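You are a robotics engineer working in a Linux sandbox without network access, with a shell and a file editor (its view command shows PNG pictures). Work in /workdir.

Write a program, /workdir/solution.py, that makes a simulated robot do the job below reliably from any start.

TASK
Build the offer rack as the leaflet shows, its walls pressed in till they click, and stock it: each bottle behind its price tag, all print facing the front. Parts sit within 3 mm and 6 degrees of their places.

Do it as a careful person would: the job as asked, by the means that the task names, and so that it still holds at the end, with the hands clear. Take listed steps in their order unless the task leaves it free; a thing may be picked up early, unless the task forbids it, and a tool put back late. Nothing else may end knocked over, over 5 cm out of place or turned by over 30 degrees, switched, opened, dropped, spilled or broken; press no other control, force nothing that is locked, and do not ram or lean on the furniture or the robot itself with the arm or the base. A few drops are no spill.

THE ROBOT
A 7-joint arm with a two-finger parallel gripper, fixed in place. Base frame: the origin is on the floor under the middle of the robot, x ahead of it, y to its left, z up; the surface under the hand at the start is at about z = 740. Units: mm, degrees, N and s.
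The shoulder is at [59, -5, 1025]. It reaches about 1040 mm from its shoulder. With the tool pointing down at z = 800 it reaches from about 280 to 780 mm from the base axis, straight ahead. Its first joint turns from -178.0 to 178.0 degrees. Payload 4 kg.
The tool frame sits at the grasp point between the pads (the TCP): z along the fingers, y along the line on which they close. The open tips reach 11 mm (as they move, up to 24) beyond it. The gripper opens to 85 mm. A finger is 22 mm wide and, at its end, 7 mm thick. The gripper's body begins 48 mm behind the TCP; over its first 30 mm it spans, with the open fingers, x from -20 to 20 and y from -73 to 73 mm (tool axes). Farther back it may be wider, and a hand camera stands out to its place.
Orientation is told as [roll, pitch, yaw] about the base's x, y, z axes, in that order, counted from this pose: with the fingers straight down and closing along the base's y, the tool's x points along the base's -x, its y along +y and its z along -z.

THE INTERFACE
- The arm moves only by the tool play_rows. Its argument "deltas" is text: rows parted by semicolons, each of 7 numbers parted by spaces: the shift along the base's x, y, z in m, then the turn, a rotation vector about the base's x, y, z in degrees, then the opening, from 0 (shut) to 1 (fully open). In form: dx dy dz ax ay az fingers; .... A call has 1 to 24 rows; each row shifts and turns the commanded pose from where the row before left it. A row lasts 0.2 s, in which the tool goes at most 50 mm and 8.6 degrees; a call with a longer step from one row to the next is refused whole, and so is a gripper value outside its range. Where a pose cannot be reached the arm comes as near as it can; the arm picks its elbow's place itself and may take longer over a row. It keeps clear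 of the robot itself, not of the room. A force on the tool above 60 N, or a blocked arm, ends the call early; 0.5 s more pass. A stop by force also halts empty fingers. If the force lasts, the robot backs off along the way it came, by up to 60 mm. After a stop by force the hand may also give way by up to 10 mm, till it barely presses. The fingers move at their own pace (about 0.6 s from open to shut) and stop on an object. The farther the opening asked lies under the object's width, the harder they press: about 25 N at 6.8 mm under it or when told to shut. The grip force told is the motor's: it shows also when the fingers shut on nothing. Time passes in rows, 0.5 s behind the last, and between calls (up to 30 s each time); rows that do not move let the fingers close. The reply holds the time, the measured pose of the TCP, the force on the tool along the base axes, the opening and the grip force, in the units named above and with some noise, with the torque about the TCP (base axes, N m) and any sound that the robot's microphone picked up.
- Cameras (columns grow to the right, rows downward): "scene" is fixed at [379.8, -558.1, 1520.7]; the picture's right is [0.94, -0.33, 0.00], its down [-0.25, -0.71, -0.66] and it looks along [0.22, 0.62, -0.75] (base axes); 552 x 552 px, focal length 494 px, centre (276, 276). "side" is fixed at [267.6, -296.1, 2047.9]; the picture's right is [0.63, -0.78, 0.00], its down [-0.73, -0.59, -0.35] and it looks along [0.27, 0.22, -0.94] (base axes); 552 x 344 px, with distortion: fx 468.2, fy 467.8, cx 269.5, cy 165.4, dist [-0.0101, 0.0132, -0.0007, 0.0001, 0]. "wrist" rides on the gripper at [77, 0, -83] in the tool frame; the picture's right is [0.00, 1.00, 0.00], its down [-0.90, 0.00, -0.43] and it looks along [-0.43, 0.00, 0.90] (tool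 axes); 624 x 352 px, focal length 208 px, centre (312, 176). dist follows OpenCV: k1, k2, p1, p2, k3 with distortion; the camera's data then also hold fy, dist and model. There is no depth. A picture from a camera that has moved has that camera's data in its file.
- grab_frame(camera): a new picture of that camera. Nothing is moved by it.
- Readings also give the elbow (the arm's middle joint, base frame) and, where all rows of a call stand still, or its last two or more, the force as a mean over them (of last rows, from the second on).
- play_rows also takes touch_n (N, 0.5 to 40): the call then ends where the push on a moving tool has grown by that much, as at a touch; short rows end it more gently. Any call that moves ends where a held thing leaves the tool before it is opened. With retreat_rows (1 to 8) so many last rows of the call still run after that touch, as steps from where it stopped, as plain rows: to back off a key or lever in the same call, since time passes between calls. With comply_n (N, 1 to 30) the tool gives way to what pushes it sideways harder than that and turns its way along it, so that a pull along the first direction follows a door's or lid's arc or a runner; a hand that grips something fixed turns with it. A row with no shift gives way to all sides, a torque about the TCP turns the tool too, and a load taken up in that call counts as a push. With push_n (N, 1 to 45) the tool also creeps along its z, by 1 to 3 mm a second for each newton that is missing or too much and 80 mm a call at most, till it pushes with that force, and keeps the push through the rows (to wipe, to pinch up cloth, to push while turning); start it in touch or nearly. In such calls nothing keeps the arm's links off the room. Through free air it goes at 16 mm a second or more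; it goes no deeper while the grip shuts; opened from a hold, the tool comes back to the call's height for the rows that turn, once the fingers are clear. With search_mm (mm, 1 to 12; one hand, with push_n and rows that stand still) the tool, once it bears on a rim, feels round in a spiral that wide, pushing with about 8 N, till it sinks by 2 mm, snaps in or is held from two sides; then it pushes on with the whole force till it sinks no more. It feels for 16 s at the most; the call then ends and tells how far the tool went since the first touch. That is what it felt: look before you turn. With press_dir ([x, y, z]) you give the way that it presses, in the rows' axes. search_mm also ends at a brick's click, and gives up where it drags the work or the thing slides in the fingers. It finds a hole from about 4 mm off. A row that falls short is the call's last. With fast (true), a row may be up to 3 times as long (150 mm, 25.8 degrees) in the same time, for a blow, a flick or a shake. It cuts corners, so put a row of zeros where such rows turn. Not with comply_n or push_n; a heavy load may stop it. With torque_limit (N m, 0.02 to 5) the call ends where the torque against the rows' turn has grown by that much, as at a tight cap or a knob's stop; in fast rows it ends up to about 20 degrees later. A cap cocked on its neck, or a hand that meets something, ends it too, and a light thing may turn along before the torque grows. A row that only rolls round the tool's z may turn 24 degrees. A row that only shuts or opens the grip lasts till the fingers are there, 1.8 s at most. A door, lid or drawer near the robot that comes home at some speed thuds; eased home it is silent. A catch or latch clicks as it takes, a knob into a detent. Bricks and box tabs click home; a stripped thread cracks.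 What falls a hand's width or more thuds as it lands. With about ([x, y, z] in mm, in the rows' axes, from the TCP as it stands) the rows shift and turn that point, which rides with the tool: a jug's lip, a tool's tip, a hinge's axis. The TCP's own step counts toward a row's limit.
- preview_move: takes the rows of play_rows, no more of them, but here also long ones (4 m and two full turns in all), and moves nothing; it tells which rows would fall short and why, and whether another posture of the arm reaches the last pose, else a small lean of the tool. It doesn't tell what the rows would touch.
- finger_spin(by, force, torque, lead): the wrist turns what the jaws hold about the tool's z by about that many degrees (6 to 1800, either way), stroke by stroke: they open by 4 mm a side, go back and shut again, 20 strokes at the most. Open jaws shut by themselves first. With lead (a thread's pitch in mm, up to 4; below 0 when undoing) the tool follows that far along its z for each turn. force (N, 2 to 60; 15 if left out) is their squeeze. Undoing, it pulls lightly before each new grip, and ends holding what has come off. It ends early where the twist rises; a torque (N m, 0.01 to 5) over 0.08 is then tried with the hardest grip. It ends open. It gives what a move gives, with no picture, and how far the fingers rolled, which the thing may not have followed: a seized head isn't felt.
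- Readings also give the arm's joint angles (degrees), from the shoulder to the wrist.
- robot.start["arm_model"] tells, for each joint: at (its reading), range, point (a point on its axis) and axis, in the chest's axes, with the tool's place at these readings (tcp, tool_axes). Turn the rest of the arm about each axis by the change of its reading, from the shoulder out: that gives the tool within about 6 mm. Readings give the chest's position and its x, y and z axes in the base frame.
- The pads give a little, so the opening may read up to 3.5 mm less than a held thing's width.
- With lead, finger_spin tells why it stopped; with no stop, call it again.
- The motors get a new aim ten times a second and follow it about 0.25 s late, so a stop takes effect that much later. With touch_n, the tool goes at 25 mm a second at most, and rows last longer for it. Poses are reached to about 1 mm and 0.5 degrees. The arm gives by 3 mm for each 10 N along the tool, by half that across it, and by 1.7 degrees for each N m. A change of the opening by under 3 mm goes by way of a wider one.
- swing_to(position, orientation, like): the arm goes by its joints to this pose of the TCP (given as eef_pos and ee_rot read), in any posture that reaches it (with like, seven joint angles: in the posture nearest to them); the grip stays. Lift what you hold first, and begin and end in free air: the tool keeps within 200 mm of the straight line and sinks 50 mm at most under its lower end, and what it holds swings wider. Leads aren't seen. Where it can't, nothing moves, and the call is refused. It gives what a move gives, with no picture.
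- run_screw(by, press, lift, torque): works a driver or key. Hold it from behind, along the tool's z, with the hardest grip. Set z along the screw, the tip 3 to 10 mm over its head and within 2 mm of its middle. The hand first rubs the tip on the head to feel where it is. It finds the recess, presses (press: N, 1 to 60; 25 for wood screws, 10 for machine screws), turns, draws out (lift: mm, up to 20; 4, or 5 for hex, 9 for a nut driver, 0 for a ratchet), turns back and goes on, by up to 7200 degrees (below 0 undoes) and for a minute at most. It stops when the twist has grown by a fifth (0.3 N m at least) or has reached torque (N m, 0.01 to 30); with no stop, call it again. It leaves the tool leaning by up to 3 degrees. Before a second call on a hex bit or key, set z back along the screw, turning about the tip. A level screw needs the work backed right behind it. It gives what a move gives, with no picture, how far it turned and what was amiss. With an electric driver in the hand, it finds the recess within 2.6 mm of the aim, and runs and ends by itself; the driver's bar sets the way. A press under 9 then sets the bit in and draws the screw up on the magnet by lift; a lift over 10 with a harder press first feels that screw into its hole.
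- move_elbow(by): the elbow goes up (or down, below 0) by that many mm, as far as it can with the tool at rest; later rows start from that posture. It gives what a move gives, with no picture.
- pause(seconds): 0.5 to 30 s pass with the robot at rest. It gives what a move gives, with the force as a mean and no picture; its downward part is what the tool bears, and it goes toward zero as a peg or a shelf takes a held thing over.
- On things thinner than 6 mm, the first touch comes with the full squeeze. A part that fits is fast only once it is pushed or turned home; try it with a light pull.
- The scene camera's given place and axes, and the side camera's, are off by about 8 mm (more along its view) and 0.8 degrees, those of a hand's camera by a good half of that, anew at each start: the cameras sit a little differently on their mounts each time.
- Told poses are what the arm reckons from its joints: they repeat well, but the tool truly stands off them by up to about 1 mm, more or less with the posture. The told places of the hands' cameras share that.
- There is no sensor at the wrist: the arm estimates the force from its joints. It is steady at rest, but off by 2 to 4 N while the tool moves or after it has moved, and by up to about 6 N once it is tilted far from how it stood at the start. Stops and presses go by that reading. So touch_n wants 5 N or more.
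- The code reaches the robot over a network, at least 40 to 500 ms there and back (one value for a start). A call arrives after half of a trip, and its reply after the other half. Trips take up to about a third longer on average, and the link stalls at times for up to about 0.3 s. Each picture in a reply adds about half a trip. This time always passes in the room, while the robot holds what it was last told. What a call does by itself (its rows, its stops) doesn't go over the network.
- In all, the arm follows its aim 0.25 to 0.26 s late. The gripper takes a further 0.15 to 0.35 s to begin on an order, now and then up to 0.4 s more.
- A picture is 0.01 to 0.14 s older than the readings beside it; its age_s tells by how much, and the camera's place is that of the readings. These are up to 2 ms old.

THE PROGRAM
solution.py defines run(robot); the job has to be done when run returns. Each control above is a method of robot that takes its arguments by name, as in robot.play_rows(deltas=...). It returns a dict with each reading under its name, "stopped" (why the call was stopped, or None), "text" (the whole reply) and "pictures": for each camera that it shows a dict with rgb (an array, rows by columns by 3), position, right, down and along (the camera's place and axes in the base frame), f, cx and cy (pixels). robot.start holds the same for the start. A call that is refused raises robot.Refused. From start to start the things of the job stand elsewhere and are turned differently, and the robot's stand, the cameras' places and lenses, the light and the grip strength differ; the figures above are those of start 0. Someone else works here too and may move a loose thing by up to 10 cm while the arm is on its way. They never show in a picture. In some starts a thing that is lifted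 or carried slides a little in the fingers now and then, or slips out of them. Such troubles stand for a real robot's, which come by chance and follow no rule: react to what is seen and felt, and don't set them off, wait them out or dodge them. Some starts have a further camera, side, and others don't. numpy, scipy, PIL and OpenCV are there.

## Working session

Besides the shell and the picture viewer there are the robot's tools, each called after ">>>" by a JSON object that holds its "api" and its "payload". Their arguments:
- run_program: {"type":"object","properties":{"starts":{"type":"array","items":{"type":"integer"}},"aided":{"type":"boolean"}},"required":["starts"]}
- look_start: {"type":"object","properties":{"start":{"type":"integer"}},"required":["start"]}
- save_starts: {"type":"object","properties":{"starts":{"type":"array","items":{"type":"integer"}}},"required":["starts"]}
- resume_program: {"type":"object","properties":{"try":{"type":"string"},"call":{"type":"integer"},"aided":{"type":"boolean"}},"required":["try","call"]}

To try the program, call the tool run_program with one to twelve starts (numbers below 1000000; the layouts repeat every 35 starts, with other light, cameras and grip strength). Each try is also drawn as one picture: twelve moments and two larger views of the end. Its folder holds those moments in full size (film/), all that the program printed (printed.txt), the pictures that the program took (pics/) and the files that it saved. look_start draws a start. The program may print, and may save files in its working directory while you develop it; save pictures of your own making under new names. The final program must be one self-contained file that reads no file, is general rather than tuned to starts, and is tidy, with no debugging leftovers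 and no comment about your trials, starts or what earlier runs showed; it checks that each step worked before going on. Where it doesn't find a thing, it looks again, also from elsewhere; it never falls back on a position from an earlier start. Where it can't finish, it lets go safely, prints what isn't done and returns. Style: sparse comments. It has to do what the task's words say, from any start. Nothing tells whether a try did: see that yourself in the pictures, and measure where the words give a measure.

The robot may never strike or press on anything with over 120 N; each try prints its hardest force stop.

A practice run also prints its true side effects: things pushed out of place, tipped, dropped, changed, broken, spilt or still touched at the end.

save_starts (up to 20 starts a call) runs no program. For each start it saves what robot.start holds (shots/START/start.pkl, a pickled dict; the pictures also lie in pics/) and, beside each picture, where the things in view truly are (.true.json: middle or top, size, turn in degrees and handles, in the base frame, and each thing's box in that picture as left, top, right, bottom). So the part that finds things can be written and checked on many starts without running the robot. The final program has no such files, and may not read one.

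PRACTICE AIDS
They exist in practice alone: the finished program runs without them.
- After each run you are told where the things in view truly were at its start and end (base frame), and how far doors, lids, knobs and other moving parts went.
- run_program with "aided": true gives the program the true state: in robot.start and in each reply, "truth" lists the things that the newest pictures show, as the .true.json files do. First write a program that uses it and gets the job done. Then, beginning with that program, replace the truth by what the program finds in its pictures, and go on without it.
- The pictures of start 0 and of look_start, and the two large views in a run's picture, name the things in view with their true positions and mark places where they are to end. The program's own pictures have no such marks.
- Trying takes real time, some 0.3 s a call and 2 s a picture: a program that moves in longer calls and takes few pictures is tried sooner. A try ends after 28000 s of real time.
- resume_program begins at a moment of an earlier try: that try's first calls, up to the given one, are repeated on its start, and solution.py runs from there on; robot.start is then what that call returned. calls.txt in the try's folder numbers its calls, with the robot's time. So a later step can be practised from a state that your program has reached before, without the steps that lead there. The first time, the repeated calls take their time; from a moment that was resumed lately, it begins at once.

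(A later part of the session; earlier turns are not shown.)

```bash
cd /workdir && for r in 148 145 163; do echo == $r; grep -n -E '^#' runs/019_start$r/log.txt | grep -v -E '#   (leaf|plinth|header|front|divider)|MISHAP in (confirm|examine|take)|label unread' | grep -B14 -A8 -E 'not where|cannot be' | cut -c1-140 | head -70; done
```

```text
== 148
345:# examined 2 lutein price tag at [342, 149, 758] e[-0.8, -0.2, 0.0] yaw -1.7 tilt 0/0
349:# confirm 3 lutein price tag at [342, 149, 758] e[-1.0, -0.2, 0.0] yaw -0.8 tilt 0/0
355:# took lutein price tag lean 8 cost 0.0 gap 22 foot False tipped False
357:# DROP lutein price tag play_rows row 14 of 24 hold lean 8 from [342.0, 149.0, 782.0]
359:# MISHAP in advance the lutein price tag slipped out of the fingers
375:# found 6 missing [] 
379:#   lutein bottle at [522, 54, 782] e[-0.9, 0.3, 0.5] yaw 1.0 tilt 0/0 
380:#   lutein bottle at [552, 136, 782] e[-1.1, 0.3, 0.5] yaw -0.8 tilt 0/0 
381:#   iron bottle at [645, 143, 782] e[-0.9, -0.1, 0.5] yaw -0.3 tilt 0/0 
382:#   iron bottle at [434, 154, 782] e[-1.1, 0.6, 0.5] yaw -0.5 tilt 0/0 
383:#   lutein price tag at [351, 184, 744] e[-1.2, -0.5, -1.1] yaw 0.3 tilt 100/100
395:# confirm 3 lutein price tag at [350, 185, 744] e[-1.5, 0.5, -1.1] yaw 0.5 tilt 100/100
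396:# examined 3 lutein price tag at [350, 185, 744] e[-1.5, 0.5, -1.1] yaw 0.5 tilt 100/100
405:# dragged lutein price tag [-39.0, -11.0, 0.0] cost 1 lean 22
421:# MISHAP in advance the lutein price tag is not where it was
436:# found 7 missing [] 
440:#   lutein bottle at [522, 54, 782] e[-0.7, 0.3, 0.5] yaw -0.2 tilt 0/0 
441:#   lutein bottle at [552, 136, 782] e[-0.8, 0.4, 0.5] yaw -0.9 tilt 0/0 
442:#   iron bottle at [646, 143, 782] e[-0.5, 0.1, 0.5] yaw -1.3 tilt 0/0 
443:#   iron bottle at [434, 154, 782] e[-0.6, 0.7, 0.5] yaw -2.1 tilt 0/0 
444:#   lutein price tag at [351, 185, 744] e[-1.5, -0.5, -1.1] yaw -0.3 tilt 100/100
456:# confirm 3 lutein price tag at [351, 185, 744] e[-1.3, 0.4, -1.1] yaw -0.3 tilt 100/100
457:# examined 3 lutein price tag at [351, 185, 744] e[-1.3, 0.4, -1.1] yaw -0.3 tilt 100/100
466:# dragged lutein price tag [-23.0, -33.0, 0.0] cost 1 lean 22
482:# MISHAP in advance the lutein price tag is not where it was
496:# found 8 missing [] 
500:#   lutein bottle at [522, 54, 782] e[-0.7, 0.5, 0.5] yaw -0.2 tilt 0/0 
501:#   lutein bottle at [552, 137, 782] e[-0.8, 0.6, 0.5] yaw -1.0 tilt 0/0 
502:#   iron bottle at [645, 143, 782] e[-0.6, 0.2, 0.5] yaw -1.3 tilt 0/0 
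503:#   iron bottle at [434, 154, 782] e[-0.6, 0.7, 0.5] yaw -1.1 tilt 0/0 
504:#   lutein price tag at [349, 184, 744] e[-0.8, 0.5, -1.1] yaw 0.4 tilt 100/100
516:# confirm 3 lutein price tag at [349, 184, 746] e[-0.7, 0.5, 1.1] yaw 0.5 tilt 94/100 askew
517:# examined 3 lutein price tag at [349, 184, 746] e[-0.7, 0.5, 1.1] yaw 0.5 tilt 94/100 askew
526:# dragged lutein price tag [-23.0, -33.0, 0.0] cost 1 lean 22
542:# MISHAP in advance the lutein price tag is not where it was
557:# found 8 missing [] 
561:#   lutein bottle at [523, 54, 782] e[-0.1, 0.2, 0.5] yaw 0.6 tilt 0/0 
562:#   lutein bottle at [552, 136, 782] e[-0.7, 0.5, 0.5] yaw 0.3 tilt 0/0 
563:#   iron bottle at [645, 143, 782] e[-0.7, 0.0, 0.5] yaw -0.8 tilt 0/0 
564:#   iron bottle at [435, 154, 782] e[-0.4, 0.6, 0.5] yaw -1.4 tilt 0/0 
565:#   lutein price tag at [347, 184, 744] e[-1.9, 0.3, -1.1] yaw -0.0 tilt 100/100
577:# confirm 3 lutein price tag at [347, 184, 744] e[-1.7, 0.1, -1.1] yaw -0.3 tilt 100/100
578:# examined 3 lutein price tag at [347, 184, 744] e[-1.7, 0.1, -1.1] yaw -0.3 tilt 100/100
587:# dragged lutein price tag [-40.0, 3.0, 0.0] cost 1 lean 22
603:# MISHAP in advance the lutein price tag is not where it was
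619:# found 8 missing [] 
623:#   lutein bottle at [523, 54, 782] e[-0.1, 0.1, 0.5] yaw 0.5 tilt 0/0 
624:#   lutein bottle at [552, 136, 782] e[-0.8, 0.5, 0.5] yaw 0.2 tilt 0/0 
625:#   iron bottle at [645, 143, 782] e[-0.8, -0.0, 0.5] yaw -1.1 tilt 0/0 
626:#   iron bottle at [435, 154, 782] e[-0.4, 0.6, 0.5] yaw -0.1 tilt 0/0 
627:#   lutein price tag at [346, 183, 744] e[-0.4, 0.1, -1.1] yaw -0.5 tilt 100/100
639:# confirm 3 lutein price tag at [346, 182, 744] e[-0.4, -0.6, -1.1] yaw -0.1 tilt 100/100
640:# examined 3 lutein price tag at [346, 182, 744] e[-0.4, -0.6, -1.1] yaw -0.1 tilt 100/100
== 145
796:# confirm 2 lutein price tag at [546, 177, 770] e[-0.6, -0.3, -0.0] yaw 0.9 tilt 0/0
797:# examined 2 lutein price tag at [546, 177, 770] e[-0.6, -0.3, -0.0] yaw 0.9 tilt 0/0
798:# ACCEPT 6 6 True off [-0.1, 0.3, -0.0] 0.7 true ([-0.1, 0.6, 0.0], 0, 0)
803:# confirm 2 iron bottle at [458, 96, 804] e[0.3, -0.7, -0.5] yaw -0.4 tilt 0/0
804:# examined 2 iron bottle at [458, 96, 804] e[0.3, -0.7, -0.5] yaw -0.4 tilt 0/0
805:# ACCEPT 7 6 True off [-1.7, 0.6, -0.0] -0.3 true ([-0.9, 0.6, 0.5], 0, 0)
810:# confirm 2 iron bottle at [510, 108, 804] e[-0.1, -0.1, -0.5] yaw -0.2 tilt 0/0
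811:# examined 2 iron bottle at [510, 108, 804] e[-0.1, -0.1, -0.5] yaw -0.2 tilt 0/0
812:# ACCEPT 8 6 True off [-0.7, 1.4, -0.0] -0.3 true ([-0.9, 1.4, 0.5], 0, 0)
817:# confirm 2 lutein bottle at [446, 153, 804] e[-0.2, -0.7, -0.5] yaw -0.7 tilt 0/0
818:# examined 2 lutein bottle at [446, 153, 804] e[-0.2, -0.7, -0.5] yaw -0.7 tilt 0/0
819:# ACCEPT 9 6 True off [-1.7, 0.7, -0.0] 0.1 true ([-1.6, 0.5, 0.5], 1, 0)
839:# found 7 missing [] 
843:#   lutein bottle at [498, 166, 804] e[-0.9, -0.5, -0.5] yaw 0.8 tilt 0/0
852:# MISHAP in advance the plinth is not where it was
866:# found 8 missing [] 
870:#   lutein bottle at [498, 166, 804] e[-0.9, -0.8, -0.5] yaw -1.1 tilt 0/0
877:# confirm 2 lutein bottle at [499, 167, 804] e[-0.4, -0.4, -0.5] yaw -1.1 tilt 0/0
878:# examined 2 lutein bottle at [499, 167, 804] e[-0.4, -0.4, -0.5] yaw -0.3 tilt 0/0
879:# ACCEPT 10 2 True off [0.1, -0.1, -0.0] -1.4 true ([0.1, -0.1, 0.5], -1, 0)
== 163
558:# confirm 3 iron bottle at [538, -41, 764] e[-0.2, 0.5, 0.5] yaw 179.9 tilt 90/89
559:# examined 3 iron bottle at [538, -41, 764] e[-0.2, 0.5, 0.5] yaw 179.9 tilt 90/89
564:# confirm 4 iron bottle at [538, -41, 764] e[-0.2, 0.5, 0.5] yaw 180.0 tilt 90/89
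570:# took iron bottle lean 80 cost 5.8 gap 60 foot False tipped False
588:# confirm 2 iron bottle at [560, -86, 782] e[0.4, 0.8, 0.5] yaw -165.0 tilt 0/0
589:# examined 2 iron bottle at [560, -86, 782] e[0.4, 0.8, 0.5] yaw 0.7 tilt 0/0
593:# confirm 3 iron bottle at [560, -86, 782] e[0.3, 0.9, 0.5] yaw 0.7 tilt 0/0
599:# took iron bottle lean 30 cost 0.3 gap 60 foot False tipped False
606:# confirm 1 plinth at [549, 171, 751] e[1.0, 0.4, 0.0] yaw 0.4 tilt 0/0
620:# confirm 2 iron bottle at [512, 145, 804] e[1.3, 1.0, -0.5] yaw -0.6 tilt 0/0
621:# examined 2 iron bottle at [512, 145, 804] e[1.3, 1.0, -0.5] yaw -0.3 tilt 0/0
622:# ACCEPT 7 1 True off [0.6, -0.5, 0.0] 0.3 true ([-0.0, 0.5, 0.5], 1, 0)
631:# confirm 3 iron bottle at [647, -301, 764] e[-0.3, 0.3, 0.5] yaw 0.2 tilt 90/90
632:# examined 3 iron bottle at [647, -301, 764] e[-0.3, 0.3, 0.5] yaw 0.2 tilt 90/90
633:# MISHAP in advance the iron bottle cannot be reached
647:# found 6 missing [] 
650:#   lutein bottle at [637, 25, 782] e[-0.4, 1.0, 0.5] yaw -1.0 tilt 0/0 
651:#   lutein bottle at [416, -119, 782] e[-0.1, 0.9, 0.5] yaw 3.2 tilt 0/0 
652:#   iron bottle at [647, -301, 764] e[-0.3, 0.0, 0.5] yaw 0.5 tilt 90/90
662:# confirm 3 iron bottle at [647, -301, 764] e[-0.4, 0.3, 0.5] yaw 0.2 tilt 90/90
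663:# examined 3 iron bottle at [647, -301, 764] e[-0.4, 0.3, 0.5] yaw 0.2 tilt 90/90
664:# MISHAP in advance the iron bottle cannot be reached
678:# found 6 missing [] 
682:#   lutein bottle at [636, 25, 782] e[-0.6, 1.0, 0.5] yaw -1.4 tilt 0/0 
683:#   lutein bottle at [416, -119, 782] e[0.1, 0.8, 0.5] yaw 3.8 tilt 0/0 
684:#   iron bottle at [646, -301, 764] e[-0.5, 0.1, 0.5] yaw 0.3 tilt 90/90
694:# confirm 3 iron bottle at [647, -300, 764] e[-0.1, 0.6, 0.5] yaw -0.1 tilt 90/90
695:# examined 3 iron bottle at [647, -300, 764] e[-0.1, 0.6, 0.5] yaw -0.1 tilt 90/90
701:# confirm 4 iron bottle at [647, -300, 764] e[-0.1, 0.7, 0.5] yaw -0.0 tilt 90/90
707:# took iron bottle lean 90 cost 8.8 gap 60 foot False tipped False
```

```bash
cd /workdir && wc -l src/*.py && cat build.sh && ls runs | tail -20
```

```text
   142 src/a_geometry.py
   273 src/b_shapes.py
   106 src/c_kin.py
   135 src/d1_view.py
   251 src/d2_fit.py
   390 src/d3_world.py
   569 src/e_plan.py
   166 src/f_arm.py
   354 src/g_job.py
  2386 total
#!/bin/bash
# usage: build.sh [dev|stress]
cd /workdir
cat src/{a_geometry,b_shapes,c_kin,d1_view,d2_fit,d3_world,e_plan,f_arm,g_job}.py > solution.py
[ -n "$1" ] && cat dev/spy.py >> solution.py
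[ "$1" = stress ] && cat dev/stress.py >> solution.py
python3 -c "compile(open('solution.py').read(),'solution.py','exec')" && wc -l solution.py
017_start131
017_start132
017_start134
017_start135
018_start140
018_start141
018_start142
018_start143
018_start144
018_start162
018_start163
018_start167
019_start140
019_start142
019_start145
019_start146
019_start147
019_start148
019_start149
019_start163
```

```bash
cd /workdir && cat src/g_job.py
```

```text
# ---------------------------------------------------------------- the job

# Survey poses: distance and bearing from the base, height, turn about the tool, outward tilt.
SURVEY = ((450, 17, 1060, -28, 0), (450, 48, 1060, -28, 0), (450, -14, 1060, -28, 0),
          (690, -6, 1070, 180, 12), (690, 18, 1070, 180, 12), (690, 42, 1070, 180, 12))
WIDER_SURVEY = ((600, 60, 1060, -90, 0), (600, 32, 1060, -90, 0), (600, 4, 1060, -90, 0),
                (520, -28, 1060, -90, 0), (400, 0, 1040, 180, -8), (400, 38, 1040, 180, -8))
TRIES = 44


def survey_pose(distance, heading, height, turn, tilt):
    return Pose(rot(2, heading) @ (distance, 0, height), rot(2, heading) @ rot(1, -tilt) @ rot(2, turn) @ TOOL_DOWN)


def poses_over_plinth(world):
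    """The plinth seen with the hand turned four ways tells how the camera sits on its mount."""
    middle = world.plinth.pose.p
    frame, route = flat(*middle[:2], bearing(middle)), Route(world, 85)
    for turn, x, y in ((180, -40, -50), (90, 0, -10), (-90, -80, 20), (-25, -30, 60)):
        poses = (frame @ Pose(np.array([x - tilt, y, height]), rot(1, -tilt) @ rot(2, turn) @ TOOL_DOWN)
                 for height, tilt in product((170, 215, 260), (8, 25, -10)))
        yield from islice((pose for pose in poses if posture(pose)[0] < 4 and route.clearance(pose) > 30), 1)


class Job:
    def __init__(self, robot):
        self.robot, self.arm, self.world = robot, Arm(robot), World()
        self.lost, self.calibrated, self.doubts, self.alarms = True, False, [], []
        self.tries, self.placings, self.misses = Counter(), Counter(), defaultdict(lambda: np.zeros(3))
        self.errors = Mishap, robot.Refused, ValueError, IndexError

    def travel(self, goal, then=None):
        self.arm.travel(goal, self.world, then)

    # ------------------------------------------------------------ looking

    def look(self):
        picture = self.robot.grab_frame(camera="wrist")["pictures"]["wrist"]
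        return self.world.view(picture, self.arm.pose, self.arm.opening)

    def views_from(self, poses):
        for pose in poses:
            try:
                self.travel(pose)
            except Mishap:
                continue
            self.arm.grip(85)
            yield self.look()

    def survey(self):
        """Find everything from high up, and from further places if something is missing."""
        world = self.world
        views = self.doubts + list(self.views_from(survey_pose(*place) for place in SURVEY))
        if not views or world.find_all(views):
            views += self.views_from(survey_pose(*place) for place in WIDER_SURVEY)
            if not views or PLINTH in world.find_all(views):
                raise Mishap("the plinth was not found")
        if not self.calibrated:
            views += self.views_from(poses_over_plinth(world))
            world.calibrate(views)
            world.find_all(views)
            self.calibrated = True

    def confirm(self, views, thing):
        """Measure the thing afresh, and make sure that nothing else in sight has been moved."""
        world = self.world
        gone = world.vanished(views[-1:], self.arm.part)
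        if world.over_rack(thing.middle) and not world.track_rack(views):
            gone.append(world.plinth)
        if thing is not world.plinth and not world.track(views, thing):
            gone.append(thing)
        for lost in gone:
            # An alarm that two surveys have not borne out is not heeded again.
            if sum(shape is lost.shape and np.linalg.norm(point - lost.middle) < 10 for shape, point in self.alarms) < 2:
                self.alarms.append((lost.shape, lost.middle))
                self.doubts = self.doubts[-1:] + views[-1:] * (self.arm.part is None)
                raise Mishap(f"the {lost.shape.name} is not where it was")

    def examine(self, thing, near):
        """Measure a thing from two sides, a fallen one from three, and from more till a label has been read."""
        views = []
        for view in self.views_from(islice(viewpoints(self.world, thing, near), 5)):
            views.append(view)
            if len(views) > 2 - thing.upright:
                self.confirm(views, thing)
                if self.world.turn_by_label(views, thing):
                    break
        return views

    # ------------------------------------------------------------ handling

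    def take(self, part, pick, views):
        """Close the fingers on the part."""
        arm, planned = self.arm, part.pose
        away = UP if part.upright else -pick.entry.R[:, 2]
        arm.grip(pick.gap)
        self.travel(pick.entry.shifted(HOVER * away), pick.closing)
        self.confirm(views + [self.look()], part)
        entry, closing = (part.pose @ planned.inverse() @ pose for pose in (pick.entry, pick.closing))
        if not arm.near(entry.shifted(HOVER * away), 8, 10):
            raise Mishap(f"the {part.shape.name} has shifted")
        self.doubts = []
        arm.go(entry.shifted(HOVER * away))
        stages, force = ((15, -5), 5) if pick.by_foot else ((15, 0), 9)
        if arm.approach(entry, stages, force, away) > 5:
            arm.withdraw(HOVER, away)
            raise Mishap(f"the fingers met something above the {part.shape.name}")
        if pick.closing is not pick.entry:
            arm.slide(closing, 6)
        width = FOOT if pick.by_foot else part.shape.width
        arm.grip(min(width + 7, pick.gap))
        arm.grip(0)
        if not arm.holding(width):
            arm.grip(pick.gap)
            arm.withdraw(HOVER, away)
            raise Mishap(f"the fingers missed the {part.shape.name}")
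        hold = pick.hold @ Pose(closing.local(arm.pose.p) * (1, 0, 1), np.eye(3))
        arm.part, arm.hold, arm.width, arm.origin, part.askew = part, hold, width, part.pose, False

    def let_go(self, pose, gap, away=UP):
        arm = self.arm
        arm.part.pose, arm.part = pose, None
        arm.grip(gap)
        arm.withdraw(HOVER, away)

    def stand(self, rest, pedestal=None):
        """Stand the held part on the table or on a bottle's cap."""
        arm, world = self.arm, self.world
        goal = rest @ arm.hold
        self.travel(goal.raised(30 if pedestal else HOVER), goal)
        if arm.approach(goal, (22, -35), 5) > arm.part.shape.bite + 2:
            world.clutter = np.vstack([world.clutter, rest.apply(arm.part.shape.skin)])
            arm.withdraw(20)
            raise Mishap(f"something is in the way of the {arm.part.shape.name}")
        self.let_go(rest, arm.width + 13, -goal.R[:, 2] if pedestal else UP)

    def drag(self, part, move):
        """Press on a lying part with the shut fingers and pull it along."""
        arm, touch = self.arm, move.pick.entry
        arm.grip(0)
        self.travel(touch.raised(HOVER), touch)
        arm.approach(touch, (10, -25), 5)
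        arm.slide(arm.aim.shifted(move.stroke), 7, push_n=8, press_dir=[0, 0, -1])
        arm.aim, part.pose = arm.pose, move.goal
        arm.withdraw(HOVER)

    def carry_to(self, place):
        """Bring the held part over its place in the rack."""
        arm, world, shape = self.arm, self.world, self.arm.part.shape
        goal = world.plinth.pose @ place @ arm.hold
        self.travel(waiting_pose(world, shape, goal), goal)
        self.confirm([self.look()], world.plinth)
        arm.go((world.plinth.pose @ place @ arm.hold).raised(shape.lift))

    def put(self, place):
        """Lower the held part into its place and let go of it there."""
        arm, part = self.arm, self.arm.part
        shape, pose = part.shape, self.world.plinth.pose @ place
        goal = pose @ arm.hold
        arm.clicked = False
        if isinstance(shape, Bottle):
            home = arm.approach(goal, (22, 6, -12), 6) < shape.bite + 1
        else:
            home = self.insert(goal, shape)
        if not home:
            arm.slide(goal.raised(shape.lift + SAG), 8)
            raise Mishap(f"the {shape.name} did not go into its place")
        self.let_go(pose, shape.release_gap)
        part.place = place if shape.clicks else None

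    def insert(self, goal, shape):
        """Feel a foot into its pocket, and press a wall till it clicks; False if it does not go home."""
        arm = self.arm
        stages, too_high = (FOOT + 16, FOOT + 3, -6), FOOT + SAG + 5
        height = arm.approach(goal, stages, 7)
        if height > too_high and shape is DIVIDER and self.dab(goal, height):
            height = arm.approach(goal, stages, 7)
        if arm.clicked or height > too_high:
            return arm.clicked
        within = height < FOOT / 2
        if not within and shape is HEADER:
            within = self.dab(goal, height)
        if not (within or arm.clicked):
            within = "sank" in arm.press(14 if shape.clicks else 9, search_mm=4) or arm.pose.p[2] - goal.p[2] < FOOT / 2
        if not shape.clicks or arm.clicked:
            return within or arm.clicked
        for force in (14, 20, 26) if within else ():
            if not arm.clicked:
                arm.press(force)
        arm.press(2)
        return arm.clicked or arm.resists_pull()

    def dab(self, goal, rim):
        """Try points round the aim till the wall gets past the rim: rubbed about, it would only tilt."""
        arm = self.arm
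        for radius, heading in product((1.8, 3.4), (90, 270, 0, 180, 45, 225, 135, 315)):
            spot = goal.shifted(self.world.plinth.pose.R @ rot(2, heading) @ (radius, 0, 0))
            arm.slide(goal.raised(rim + 7), 4)
            if arm.approach(spot, (rim + 5, rim - 14), 7) < rim - 4.5 or arm.clicked:
                return True
        return False

    def put_away(self):
        """Free the hand: stand the part on bare table, or else put it back, or else down right here."""
        arm = self.arm
        for last_resort in (False, False, True):
            try:
                if arm.part:
                    self.stand(not last_resort and rest_for(self.world, arm.part, arm.hold)[1] or arm.origin)
            except self.errors as mishap:
                print(mishap)
        if arm.part:
            arm.approach(arm.aim, (-400,), 5)
            self.let_go(arm.part.pose, arm.width + 13)

    def shift_plinth(self):
        """Slide the plinth nearer if some place on it is beyond the arm."""
        arm, world = self.arm, self.world
        shift = plan_shift(world)
        if shift is None:
            return
        hold, gap, width, there = shift
        arm.grip(gap)
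        self.travel((world.plinth.pose @ hold).raised(75), world.plinth.pose @ hold)
        self.confirm([self.look()], world.plinth)
        grip = world.plinth.pose @ hold
        arm.go(grip.raised(30))
        if arm.approach(grip, (12, 0), 8) < 3:
            arm.grip(0)
            if arm.holding(width):
                arm.slide(there @ hold, 5)
                world.move_rack(there)
            arm.grip(gap)
        arm.withdraw(75)
        self.confirm([self.look()], world.plinth)

    # ------------------------------------------------------------ the steps

    def choose(self, shape, place):
        """The part to work on, and the hand's likely pose at it. One that is under way comes first."""
        world = self.world
        parts = [thing for thing in world.loose if thing.shape is shape]
        if not parts:
            self.tries[shape, place] += TRIES // 5
            raise Mishap(f"no {shape.name} was found")
        for part in parts:
            if world.over_rack(part.middle) or part.pose.p[2] > TABLE + 60:
                return part, self.arm.aim
        move, part = min(((plan_move(world, part, place), part) for part in parts), key=lambda option: option[0].cost)
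        return part, move.pick.entry if move.pick else self.arm.aim

    def accept(self, part, placings):
        """Take a tag or bottle as done if it is seen in its place. Each correction allows it a little more."""
        if isinstance(part.shape, Bottle):
            part.place = self.world.place_near(part, min(1.6 + 0.12 * placings, 2.8), min(2.6 + 0.35 * placings, 5.4))
        elif not part.shape.clicks:
            part.place = self.world.place_near(part, 4, 8)
        return part.place

    def perform(self, part, move, views):
        arm, world = self.arm, self.world
        if not move.pick:
            raise Mishap(f"the {part.shape.name} cannot be reached")
        if move.stroke is not None:
            world.fumbles.clear()
            return self.drag(part, move)
        world.fumbles.append(move.pick.entry)
        self.take(part, move.pick, views)
        world.fumbles.clear()
        if not move.nudge:
            arm.withdraw(HOVER)
            if not move.place:
                return self.stand(move.goal, move.pedestal)
            self.carry_to(move.place)
        elif not arm.resists_pull():
            arm.slide((world.plinth.pose @ move.place @ arm.hold).raised(max(6, part.pose.p[2] - move.goal.p[2])), 2, touch_n=8)
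        self.put(move.place)

    def advance(self, shape, place):
        """Bring a part one move nearer to this place, or else clear the way for it."""
        world = self.world
        part, near = self.choose(shape, place)
        views = self.examine(part, near)
        if views and self.accept(part, self.placings[place]):
            return
        move = plan_move(world, part, place)
        if move.pedestal:
            self.examine(move.pedestal, move.pick.entry)
            move = plan_move(world, part, place)
        for thing, plan in clearings(world, part) if move.cost >= HOPELESS else ():
            if (clearing := plan()).cost < HOPELESS:
                views = self.examine(thing, clearing.pick.entry)
                return self.perform(thing, plan(), views)
        if move.nudge and isinstance(shape, Bottle):
            if self.placings[place] > 1:
                self.misses[place] += 0.7 * (world.plinth.pose.local(part.pose.p) - move.place.p) * (1, 1, 0)
            move = replace(move, place=move.place.shifted(-self.misses[place].clip(-2, 2)))
        self.perform(part, move, views)
        self.placings[place] += bool(move.place)

    def recover(self):
        """Free the hand and find everything again."""
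        if self.world.things:
            self.put_away()
            self.arm.withdraw(25)
        self.survey()
        self.lost = False
        if all(thing.upright and not self.world.over_rack(thing.middle) for thing in self.world.loose):
            self.shift_plinth()

    def open_steps(self):
        return [(shape, place) for shape, place in STEPS if not self.world.part_at(place)]

    def complete(self):
        """Work through the open steps in their order; False if one of them will not succeed."""
        while steps := self.open_steps():
            self.tries[steps[0]] += 1
            if self.tries[steps[0]] > TRIES:
                return False
            try:
                self.recover() if self.lost else self.advance(*steps[0])
            except self.errors as mishap:
                print(mishap)
                self.lost = True
        return True

    def check(self, place):
        """Look at a tag or bottle once more, and take it as loose again if it has been put out of place."""
        part = self.world.part_at(place)
        try:
            self.examine(part, self.arm.aim)
            self.accept(part, self.placings[place] + 5)
        except self.errors as mishap:
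            print(mishap)
            part.place, self.lost = None, True

    def run(self):
        for shape, place in STEPS:
            if self.complete() and not shape.clicks:
                self.check(place)
        self.complete()
        try:
            self.put_away()
            self.travel(survey_pose(*SURVEY[0]))
        except self.errors as mishap:
            print(mishap)
        missing = [shape.name for shape, _ in self.open_steps()]
        print("Not in place: " + ", ".join(missing) if missing else "The rack is built and stocked.")


def run(robot):
    Job(robot).run()
```

```bash
cd /workdir && cat src/d3_world.py
```

```text
# ---------------------------------------------------------------- what stands where

CELL = 6.0
GROUND = np.dstack([*np.mgrid[200:1250:CELL, -650:900:CELL], np.full((175, 259), TABLE)])
STOCK = Counter({HEADER: 1, LUTEIN: 2, IRON: 2, FENCE: 1, DIVIDER: 3, LUTEIN_TAG: 1, IRON_TAG: 1})
SURE, LIKELY, PRESENT = 0.55, 0.38, 0.3


def cells_under(points):
    return tuple(np.clip((points[..., k] - GROUND[0, 0, k]) / CELL + 0.5, 0, GROUND.shape[k] - 1).astype(int) for k in (0, 1))


def table_top(views):
    """The table, and which cells of the ground it covers."""
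    wood = np.zeros(GROUND.shape[:2])
    for view in views:
        row, column, clear = view.index(*view.project(GROUND))
        wood += clear * view.odds[WOOD, row, column]
    wood = cv2.morphologyEx(np.uint8(wood > 0.8), cv2.MORPH_OPEN, np.ones((3, 3)))
    _, pieces, stats, _ = cv2.connectedComponentsWithStats(wood)
    outline = cv2.convexHull(cv2.findNonZero(np.uint8(pieces == 1 + stats[1:, cv2.CC_STAT_AREA].argmax())))
    outline = cv2.approxPolyDP(outline, 1, True)
    table = Thing(Table(GROUND[outline[:, 0, 1], outline[:, 0, 0]]), HERE)
    return table, cv2.fillConvexPoly(np.zeros_like(wood), outline, 1) > 0


def sightings(shape, backdrops, table, limit):
    """Points over the table where several views show the shape's colour and nothing known has it."""
    heights = np.array([5, 17, 30, 45, 62, 82, 104, 150.0])
    points = GROUND[table] + heights[:, None, None] * UP
    votes, seen = np.zeros((2, *points.shape[:2]))
    for backdrop in backdrops:
        view = backdrop.view
        known = backdrop.known[shape.colour]
        colour = view.odds[shape.colour] * ~known
        pixels, depth = view.project(points)
        row, column, clear = view.index(pixels, depth)
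        clear &= (backdrop.depth[row // 2, column // 2] > depth - 3) & ~known[row, column]
        votes += clear * cv2.dilate(colour, np.ones((5, 5)))[row, column]
        seen += clear
    votes /= seen + 1.5
    best, level = np.zeros((2, *table.shape))
    best[table], level[table] = votes.max(0), heights[votes.argmax(0)]
    own, wide = (cv2.GaussianBlur(best, (0, 0), shape.radius / CELL * share) for share in (0.25, 1.0))
    best = (best > 0.42) * (1 + best + own - wide)
    while best.any() and limit:
        cell = np.unravel_index(best.argmax(), best.shape)
        yield GROUND[cell] + level[cell] * UP
        best[np.linalg.norm(GROUND - GROUND[cell], axis=2) < 0.55 * shape.radius + 12] = 0
        limit -= 1


def scatter(shape, point, rest, number):
    """Random poses that put a patch of the shape's colour at the point, or over it if it is to rest so."""
    points, _, paints = shape.patches
    if rest:
        R = rot(2, RANDOM.uniform(0, 360, number)) @ rest.R
    else:
        R = Rotation.from_quat(RANDOM.normal(size=(number, 4))).as_matrix()
    p = point - np.einsum("nij,nj->ni", R, RANDOM.choice(points[paints == shape.colour], number))
    if rest:
        p[:, 2] = rest.p[2]
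    return Pose(p, R)


def clutter(backdrops, things, table):
    """The height to which each cell is taken by something unknown. The blur round known things does not count."""
    halos, maps = [(cKDTree(thing.skin), 11 if thing.shape is LEAFLET else 22) for thing in things], []
    for backdrop in backdrops:
        odds = backdrop.view.odds[:, ::2, ::2]
        free = odds[WOOD] + odds[FLOOR] + (backdrop.paint > WOOD) * np.take_along_axis(odds, backdrop.paint[None], 0)[0]
        rim = cv2.morphologyEx(np.uint8(backdrop.paint + 1), cv2.MORPH_GRADIENT, np.ones((3, 3))) > 0
        maps.append((cv2.erode(free, np.ones((2, 2))), rim))
    height = np.zeros(table.shape)
    for z in range(4, 290, 12):
        cells = cv2.dilate(np.uint8(height >= z - 24), np.ones((3, 3))).astype(bool) & table if z > 24 else table
        points = GROUND[cells] + z * UP
        taken, seen = np.zeros((2, len(points)))
        for backdrop, (free, rim) in zip(backdrops, maps):
            pixels, depth = backdrop.view.project(points)
            row, column, clear = backdrop.view.index(pixels, depth)
            at = row // 2, column // 2
            clear &= (backdrop.depth[at] > depth + 2) & ~rim[at]
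            taken += clear * (1 - free[at])
            seen += clear
        taken = taken > 0.62 * seen + 0.6
        for skin, width in halos:
            taken[taken] = skin.query(points[taken], distance_upper_bound=width)[0] > width
        height[cells] = np.where(taken, z + 8, height[cells])
    return height


class World:
    def __init__(self):
        self.things, self.fumbles, self.plinth = [], [], None
        self.tint = self.mount = self.table = self.top = None
        self.clutter = np.zeros((1, 3))
        self.room = np.zeros(GROUND.shape[:2])

    @property
    def seated(self):
        return [thing for thing in self.things if thing.place]

    @property
    def loose(self):
        return [thing for thing in self.things if not thing.place and thing.shape not in (PLINTH, LEAFLET)]

    @property
    def pedestals(self):
        return [thing for thing in self.loose if isinstance(thing.shape, Bottle) and thing.upright and thing.pose.p[2] < TABLE + 5]

    def part_at(self, place):
        return next((thing for thing in self.seated if np.linalg.norm(thing.place.p - place.p) < 8), None)

    def place_near(self, thing, distance, angle):
        """The open place that this thing stands at, to within so many mm and degrees, or None."""
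        for shape, place in STEPS:
            if shape is thing.shape and self.part_at(place) in (None, thing):
                for way in ways(shape, place):
                    if thing.pose.near(self.plinth.pose @ way, distance, angle):
                        return way
        return None

    def over_rack(self, point, margin=0):
        return box_distance_each(self.plinth.pose.local(point[None]))[0] <= margin

    def others(self, *skip):
        return [thing for thing in self.things if thing not in skip]

    def scene(self, *skip):
        return [self.table, *self.others(*skip)]

    def backdrops(self, views, *skip):
        return [Backdrop(view, self.scene(*skip)) for view in views]

    def obstacles(self, *skip):
        return np.vstack([self.clutter] + [thing.skin for thing in self.others(*skip)])

    def bare_table(self, margin):
        """Points of the table that lie this far from its edge and from anything unknown."""
        return GROUND[::2, ::2][self.room[::2, ::2] > margin][:, :2]

    def in_working_space(self, point):
        """It lies over the table, or between the table and the robot."""
        corners = np.vstack([self.table.shape.outline, SHOULDER[:2]])
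        return cv2.pointPolygonTest(cv2.convexHull(corners.astype(np.float32)), point[:2].tolist(), False) > 0

    def move_rack(self, pose):
        motion = pose @ self.plinth.pose.inverse()
        for thing in self.seated:
            thing.pose = motion @ thing.pose
        self.plinth.pose = pose

    def view(self, picture, tool, gap):
        view = View(picture, tool, gap, self.tint, self.mount)
        self.tint = view.tint
        return view

    # ------------------------------------------------------------ finding

    def supports(self, point):
        """The levels on which something seen at this point may rest."""
        levels = [TABLE]
        for thing in self.things:
            if thing is self.plinth and self.over_rack(point, 15):
                levels += [TABLE + PLINTH_TOP, TABLE + SEAT]
            elif isinstance(thing.shape, Bottle) and thing.upright and np.hypot(*(thing.pose.p - point)[:2]) < 70:
                levels += [thing.pose.p[2] + Bottle.height]
        return levels

    def around_plinth(self, radius):
        return np.linalg.norm(GROUND - self.plinth.pose.p, axis=2) < radius

    def find(self, shape, views, guesses=(), levels=None, area=True):
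        """The likeliest further thing of this shape in the views, or None. One that has stayed put is favoured."""
        backdrops = self.backdrops(views)
        sure, thing = self.best_fit(shape, backdrops, [guess.pose for guess in guesses if not guess.askew], LEVEL)
        sure += 0.15 * (sure > LIKELY) + 0.15 * (sure > 0.15 and not levels and self.over_rack(thing.middle))
        if sure < 0.75:
            points = list(sightings(shape, backdrops, self.top & area, 20))
            starts = [scatter(shape, point, rest.raised(level), 1500 if shape.radius > 100 else 500)
                      for point in points for rest, level in product(shape.rests(), levels or self.supports(point))]
            sure, thing = max((sure, thing), self.best_fit(shape, backdrops, starts, LEVEL), key=lambda fit: fit[0])
        if sure < SURE and not levels:
            starts = [scatter(shape, point, None, 3000) for point in points] + [guess.pose for guess in (*guesses, thing) if guess]
            sure_askew, askew = self.best_fit(shape, backdrops, starts, FREE)
            if sure_askew > sure + 0.08:
                sure, thing = sure_askew, askew
        return thing if sure > LIKELY else None

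    def best_fit(self, shape, backdrops, starts, freedom):
        middle, views = shape.height / 2 * UP, [backdrop.view for backdrop in backdrops]
        freedom = freedom * np.repeat([max(shape.radius / 60, 0.6), 1], 3)
        rough = [search(shape.patches, backdrops, start, freedom, (7, 4), middle) for start in starts]
        rough = [Thing(shape, pose, askew=freedom.all()) for score, pose in rough if score > 0]
        rough.sort(key=lambda thing: -quality(backdrops, thing))
        fits, tried = [(0, None)], []
        for thing in rough:
            if len(tried) < 10 and not any(thing.pose.near(other, 8, 20) for other in tried):
                tried.append(thing.pose)
                spreads = (6, 4, 3, 2, 1.2) if freedom.all() else (3, 1.5)
                thing.pose = search(shape.patches, backdrops, thing.pose, freedom, spreads, middle)[1]
                refine(views, [thing], self.scene(), 4 * freedom)
                fits.append((quality(backdrops, thing) - 0.3 * (not self.could_be(thing)), thing))
        return max(fits, key=lambda fit: fit[0])

    def could_be(self, thing, *skip):
        """It rests on something and reaches into nothing."""
        skin = thing.skin
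        gaps = {other: other.shape.distance(other.pose.local(skin)).min() for other in self.others(*skip)}
        if gaps.get(self.plinth, 1) < 0:
            gaps[self.plinth] = min(gaps[self.plinth] + FOOT, 0)
        gaps[self.table] = thing.pose.apply(thing.shape.corners)[:, 2].min() - TABLE
        rests = self.plinth not in gaps or any(gap < 7 for other, gap in gaps.items() if other.shape not in (LEAFLET, HEADER))
        return rests and min(gaps.values()) > -6 and self.table.shape.inland(thing.middle) > 6

    def find_plinth(self, views, seated):
        """The plinth's pose, or None. While it is bare, only its pockets tell it from a sheet, and its front."""
        shape, found = Rack(seated) if seated else PLINTH, []
        if self.plinth:
            before = Thing(shape, self.plinth.pose)
            seen, _, wood = self.tally(views, before)
            moved = wood > 0.03 * seen and self.find(shape, views, [before], [TABLE], self.around_plinth(200))
            found += [moved] if moved else [before] * bool(wood < 0.2 * seen)
        else:
            for _ in range(2):
                self.things += filter(None, [self.find(shape, views, levels=[TABLE])])
            found, self.things = self.things, []
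        if seated or not found:
            return found[0].pose if found else None
        turned = [Thing(PLINTH, thing.pose @ flat(0, 0, turn, 0)) for thing in found for turn in (0, 90, 180, 270)]
        for way in turned:
            refine(views, [way], self.scene(), 4 * LEVEL)
        backdrops, before = self.backdrops(views), self.plinth.pose if self.plinth else HERE
        return max(turned, key=lambda way: pocket_contrast(backdrops, way) + 0.5 * way.pose.near(before, 200, 45)).pose

    def find_parts(self, views, before):
        """Find the loose parts, given those known before; returns the shapes of which one is missing."""
        missing = list((STOCK - Counter(thing.shape for thing in self.seated)).elements())
        self.things += [replace(thing, place=None) for thing in before]
        self.things = self.others(*(thing for thing in self.loose if not self.has_stayed(views, thing)))
        stayed = self.loose
        # What bears or hides a part may be known only the second time round.
        for shape in missing + list(STOCK):
            if shape in missing:
                old = next((thing for thing in stayed if thing.shape is shape and thing in self.things), None)
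                self.things = self.others(old)
                guesses = [old] if old else [thing for thing in before if thing.shape is shape]
                if thing := self.find(shape, views, guesses, area=self.around_plinth(580)) or old and replace(old):
                    self.things.append(thing)
                    missing.remove(shape)
        return missing

    def find_all(self, views):
        """Find everything anew; returns the shapes of which one is missing."""
        before, seated, self.things = self.things, self.seated, []
        self.table, self.top = table_top(views)
        pose = self.find_plinth(views, seated)
        if pose is None:
            self.things = before
            return [PLINTH]
        self.plinth = self.plinth or Thing(PLINTH, pose)
        self.things += [self.plinth, *seated]
        self.move_rack(pose)
        for _ in range(2):
            leaflets = [thing for thing in before if thing.shape is LEAFLET]
            self.things += filter(None, [self.find(LEAFLET, views, leaflets, [TABLE])])
        if self.mount is None:
            self.calibrate(views)
        self.track_rack(views)
        self.things = self.others(*(thing for thing in seated if self.absent(views, thing)))
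        rack = [self.plinth, *self.seated]
        missing = self.find_parts(views, [thing for thing in before if thing.shape in STOCK and thing not in rack])
        self.track_rack(views)
        for thing in self.others(*rack):
            refine(views, [thing], self.scene(thing), 3 * thing.freedom)
            self.turn_by_label(views, thing)
        height = clutter(self.backdrops(views), self.things, self.top)
        self.clutter = np.vstack([GROUND[0, :1], *(GROUND[height > z] + (z + 4) * UP for z in range(4, 290, 12))])
        well_seen = sum(view.index(*view.project(GROUND))[2] for view in views) > 1
        self.room = CELL * cv2.distanceTransform(np.uint8(self.top & well_seen & (height == 0)), cv2.DIST_L2, 5)
        return missing

    def calibrate(self, views):
        """Solve for the camera's seat on its mount together with the plinth's pose."""
        mount, plinth = np.zeros(6), self.plinth
        if self.mount:
            mount = HERE.step_to(self.mount)
        for reach in (9, 7, 5, 4, 3, 2, 2):
            rows = []
            for view in views:
                outline = Outline(Backdrop(view, self.scene(plinth)), plinth)
                if len(outline.points):
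                    by_camera = -outline.leverage(view.camera.p) @ np.kron(np.eye(2), view.camera.R)
                    rows.append(np.c_[by_camera, outline.leverage(plinth.middle), np.transpose(outline.match(reach))])
            rows = np.vstack(rows)
            spread = np.r_[3, 3, 6, 0.5, 0.5, 0.5, 10 * LEVEL]
            step = solve(rows[:, :12], rows[:, 12], rows[:, 13], spread, reach / 4, np.r_[mount, np.zeros(6)])
            mount += step[:6]
            self.mount = HERE.stepped(mount)
            self.move_rack(about(plinth.middle, step[6:]) @ plinth.pose)
            for view in views:
                view.remount(self.mount)

    # ------------------------------------------------------------ keeping track

    def track_rack(self, views):
        """Follow the rack through a small shift; False if it is not there."""
        plinth, before = self.plinth, self.plinth.pose
        rack = [plinth] + [thing for thing in self.seated if thing.shape.clicks]
        refine(views, rack, self.scene(*rack), 3 * LEVEL, (6, 3.5, 2, 2))
        for thing in self.seated:
            if thing not in rack:
                thing.pose = plinth.pose @ before.inverse() @ thing.pose
        whole = Thing(Rack(rack[1:]), plinth.pose)
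        seen, right, wood = sum(backdrop.tally(whole) for backdrop in self.backdrops(views, *rack))
        return right - 2 * wood >= 0.53 * seen - 0.025 * whole.shape.area

    def refit(self, backdrops, thing, trial):
        """The trial thing moved to its best fit close by, and the merit of that."""
        shape, spreads = trial.shape, (3, 3, 2, 2, 1.5, 1) if trial.askew else (3, 2, 2, 1.2)
        _, trial.pose = search(shape.patches, backdrops, trial.pose, trial.freedom, spreads, shape.height / 2 * UP)
        for _ in range(1 + 2 * trial.askew):
            refine([backdrop.view for backdrop in backdrops], [trial], self.scene(thing), 3 * trial.freedom)
        if isinstance(shape, Bottle):
            trial.pose = trial.pose @ flat(0, 0, (trial.pose.inverse() @ thing.pose).yaw, 0)
        return quality(backdrops, trial) + closeness(backdrops, trial), trial

    def settle(self, backdrops, thing, merit, fit):
        """Try whether a thing that fits poorly leans on something, or lies the other way round."""
        flips = (0, 180) if isinstance(fit.shape, Plate) and not fit.upright else (0,)
        tilts = (0, -20, 20, -40, 40) if isinstance(fit.shape, Plate) else (0,)
        trials = [fit.tumbled(rot(1, flip) @ rot(0, tilt)) for flip, tilt in product(flips, tilts)]
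        fits = [self.refit(backdrops, thing, trial) for trial in trials]
        best = max(fits, key=itemgetter(0))[1]
        fits += [self.refit(backdrops, thing, level) for level in best.levelled() if level.pose.near(best.pose, 30, 30)]
        fits = [(gain - 0.1 * other.askew, other) for gain, other in fits
                if not other.pose.near(fit.pose, 4, 5) and self.could_be(other, thing)]
        return max([(merit + 0.05, fit), *fits], key=itemgetter(0))[1]

    def track(self, views, thing):
        """Follow a loose thing through a small shift; False if it is not there."""
        shape, backdrops = thing.shape, self.backdrops(views, thing)
        trials = [replace(thing)]
        if isinstance(shape, Plate) and not thing.place:
            if self.place_near(thing, 5, 10):
                trials.append(replace(thing, pose=thing.pose.raised(FOOT)))
            if shape.panel:
                trials.append(replace(thing, pose=thing.pose @ HALF_TURN))
        if thing.askew:
            trials += [level for level in thing.levelled() if self.could_be(level, thing)]
        fits = (self.refit(backdrops, thing, trial) for trial in trials)
        merit, fit = max(((merit - 0.1 * fit.askew, fit) for merit, fit in fits), key=itemgetter(0))
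        if merit < (0.9 if fit.upright else 1.15) and not thing.place:
            fit = self.settle(backdrops, thing, merit, fit)
        seen, _, wood = backdrops[-1].tally(fit) / shape.area
        there = quality(backdrops, fit) > (PRESENT if self.over_rack(thing.middle) else LIKELY) and wood < 0.3 * seen + 0.08
        if there:
            thing.pose, thing.askew = fit.pose, fit.askew
        return there

    def turn_by_label(self, views, thing):
        """Take a standing bottle's turn from its label; False if too little of that is seen to be sure."""
        if not (isinstance(thing.shape, Bottle) and thing.upright) or thing.place:
            return True
        turn, fit = read_label(self.backdrops(views, thing), thing, 0.2 * self.over_rack(thing.middle))
        if fit > (SURE if abs(turn) < 12 else LIKELY):
            thing.pose = thing.pose @ flat(0, 0, turn, 0)
        return fit > SURE

    def tally(self, views, thing):
        """The shares of the thing's surface that are in sight, that show its paint and that show wood."""
        return sum(backdrop.tally(thing) for backdrop in self.backdrops(views, thing)) / thing.shape.area

    def has_stayed(self, views, thing):
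        """The thing is found again where it was, or shows there from under something else."""
        seen, right, wood = self.tally(views, thing)
        return self.track(views, thing) or right > 0.25 * seen > wood

    def absent(self, views, thing):
        """A bottle of the rack does not show where it should."""
        seen, right, _ = self.tally(views, thing)
        return isinstance(thing.shape, Bottle) and right < 0.3 * (seen - 0.05)

    def vanished(self, views, *skip):
        """The things in whose place the views show bare table."""
        tallies = {thing: self.tally(views, thing) for thing in self.others(*skip)}
        return [thing for thing, (seen, _, wood) in tallies.items() if wood > 0.6 * seen + 0.08 and not self.track(views, thing)]
```

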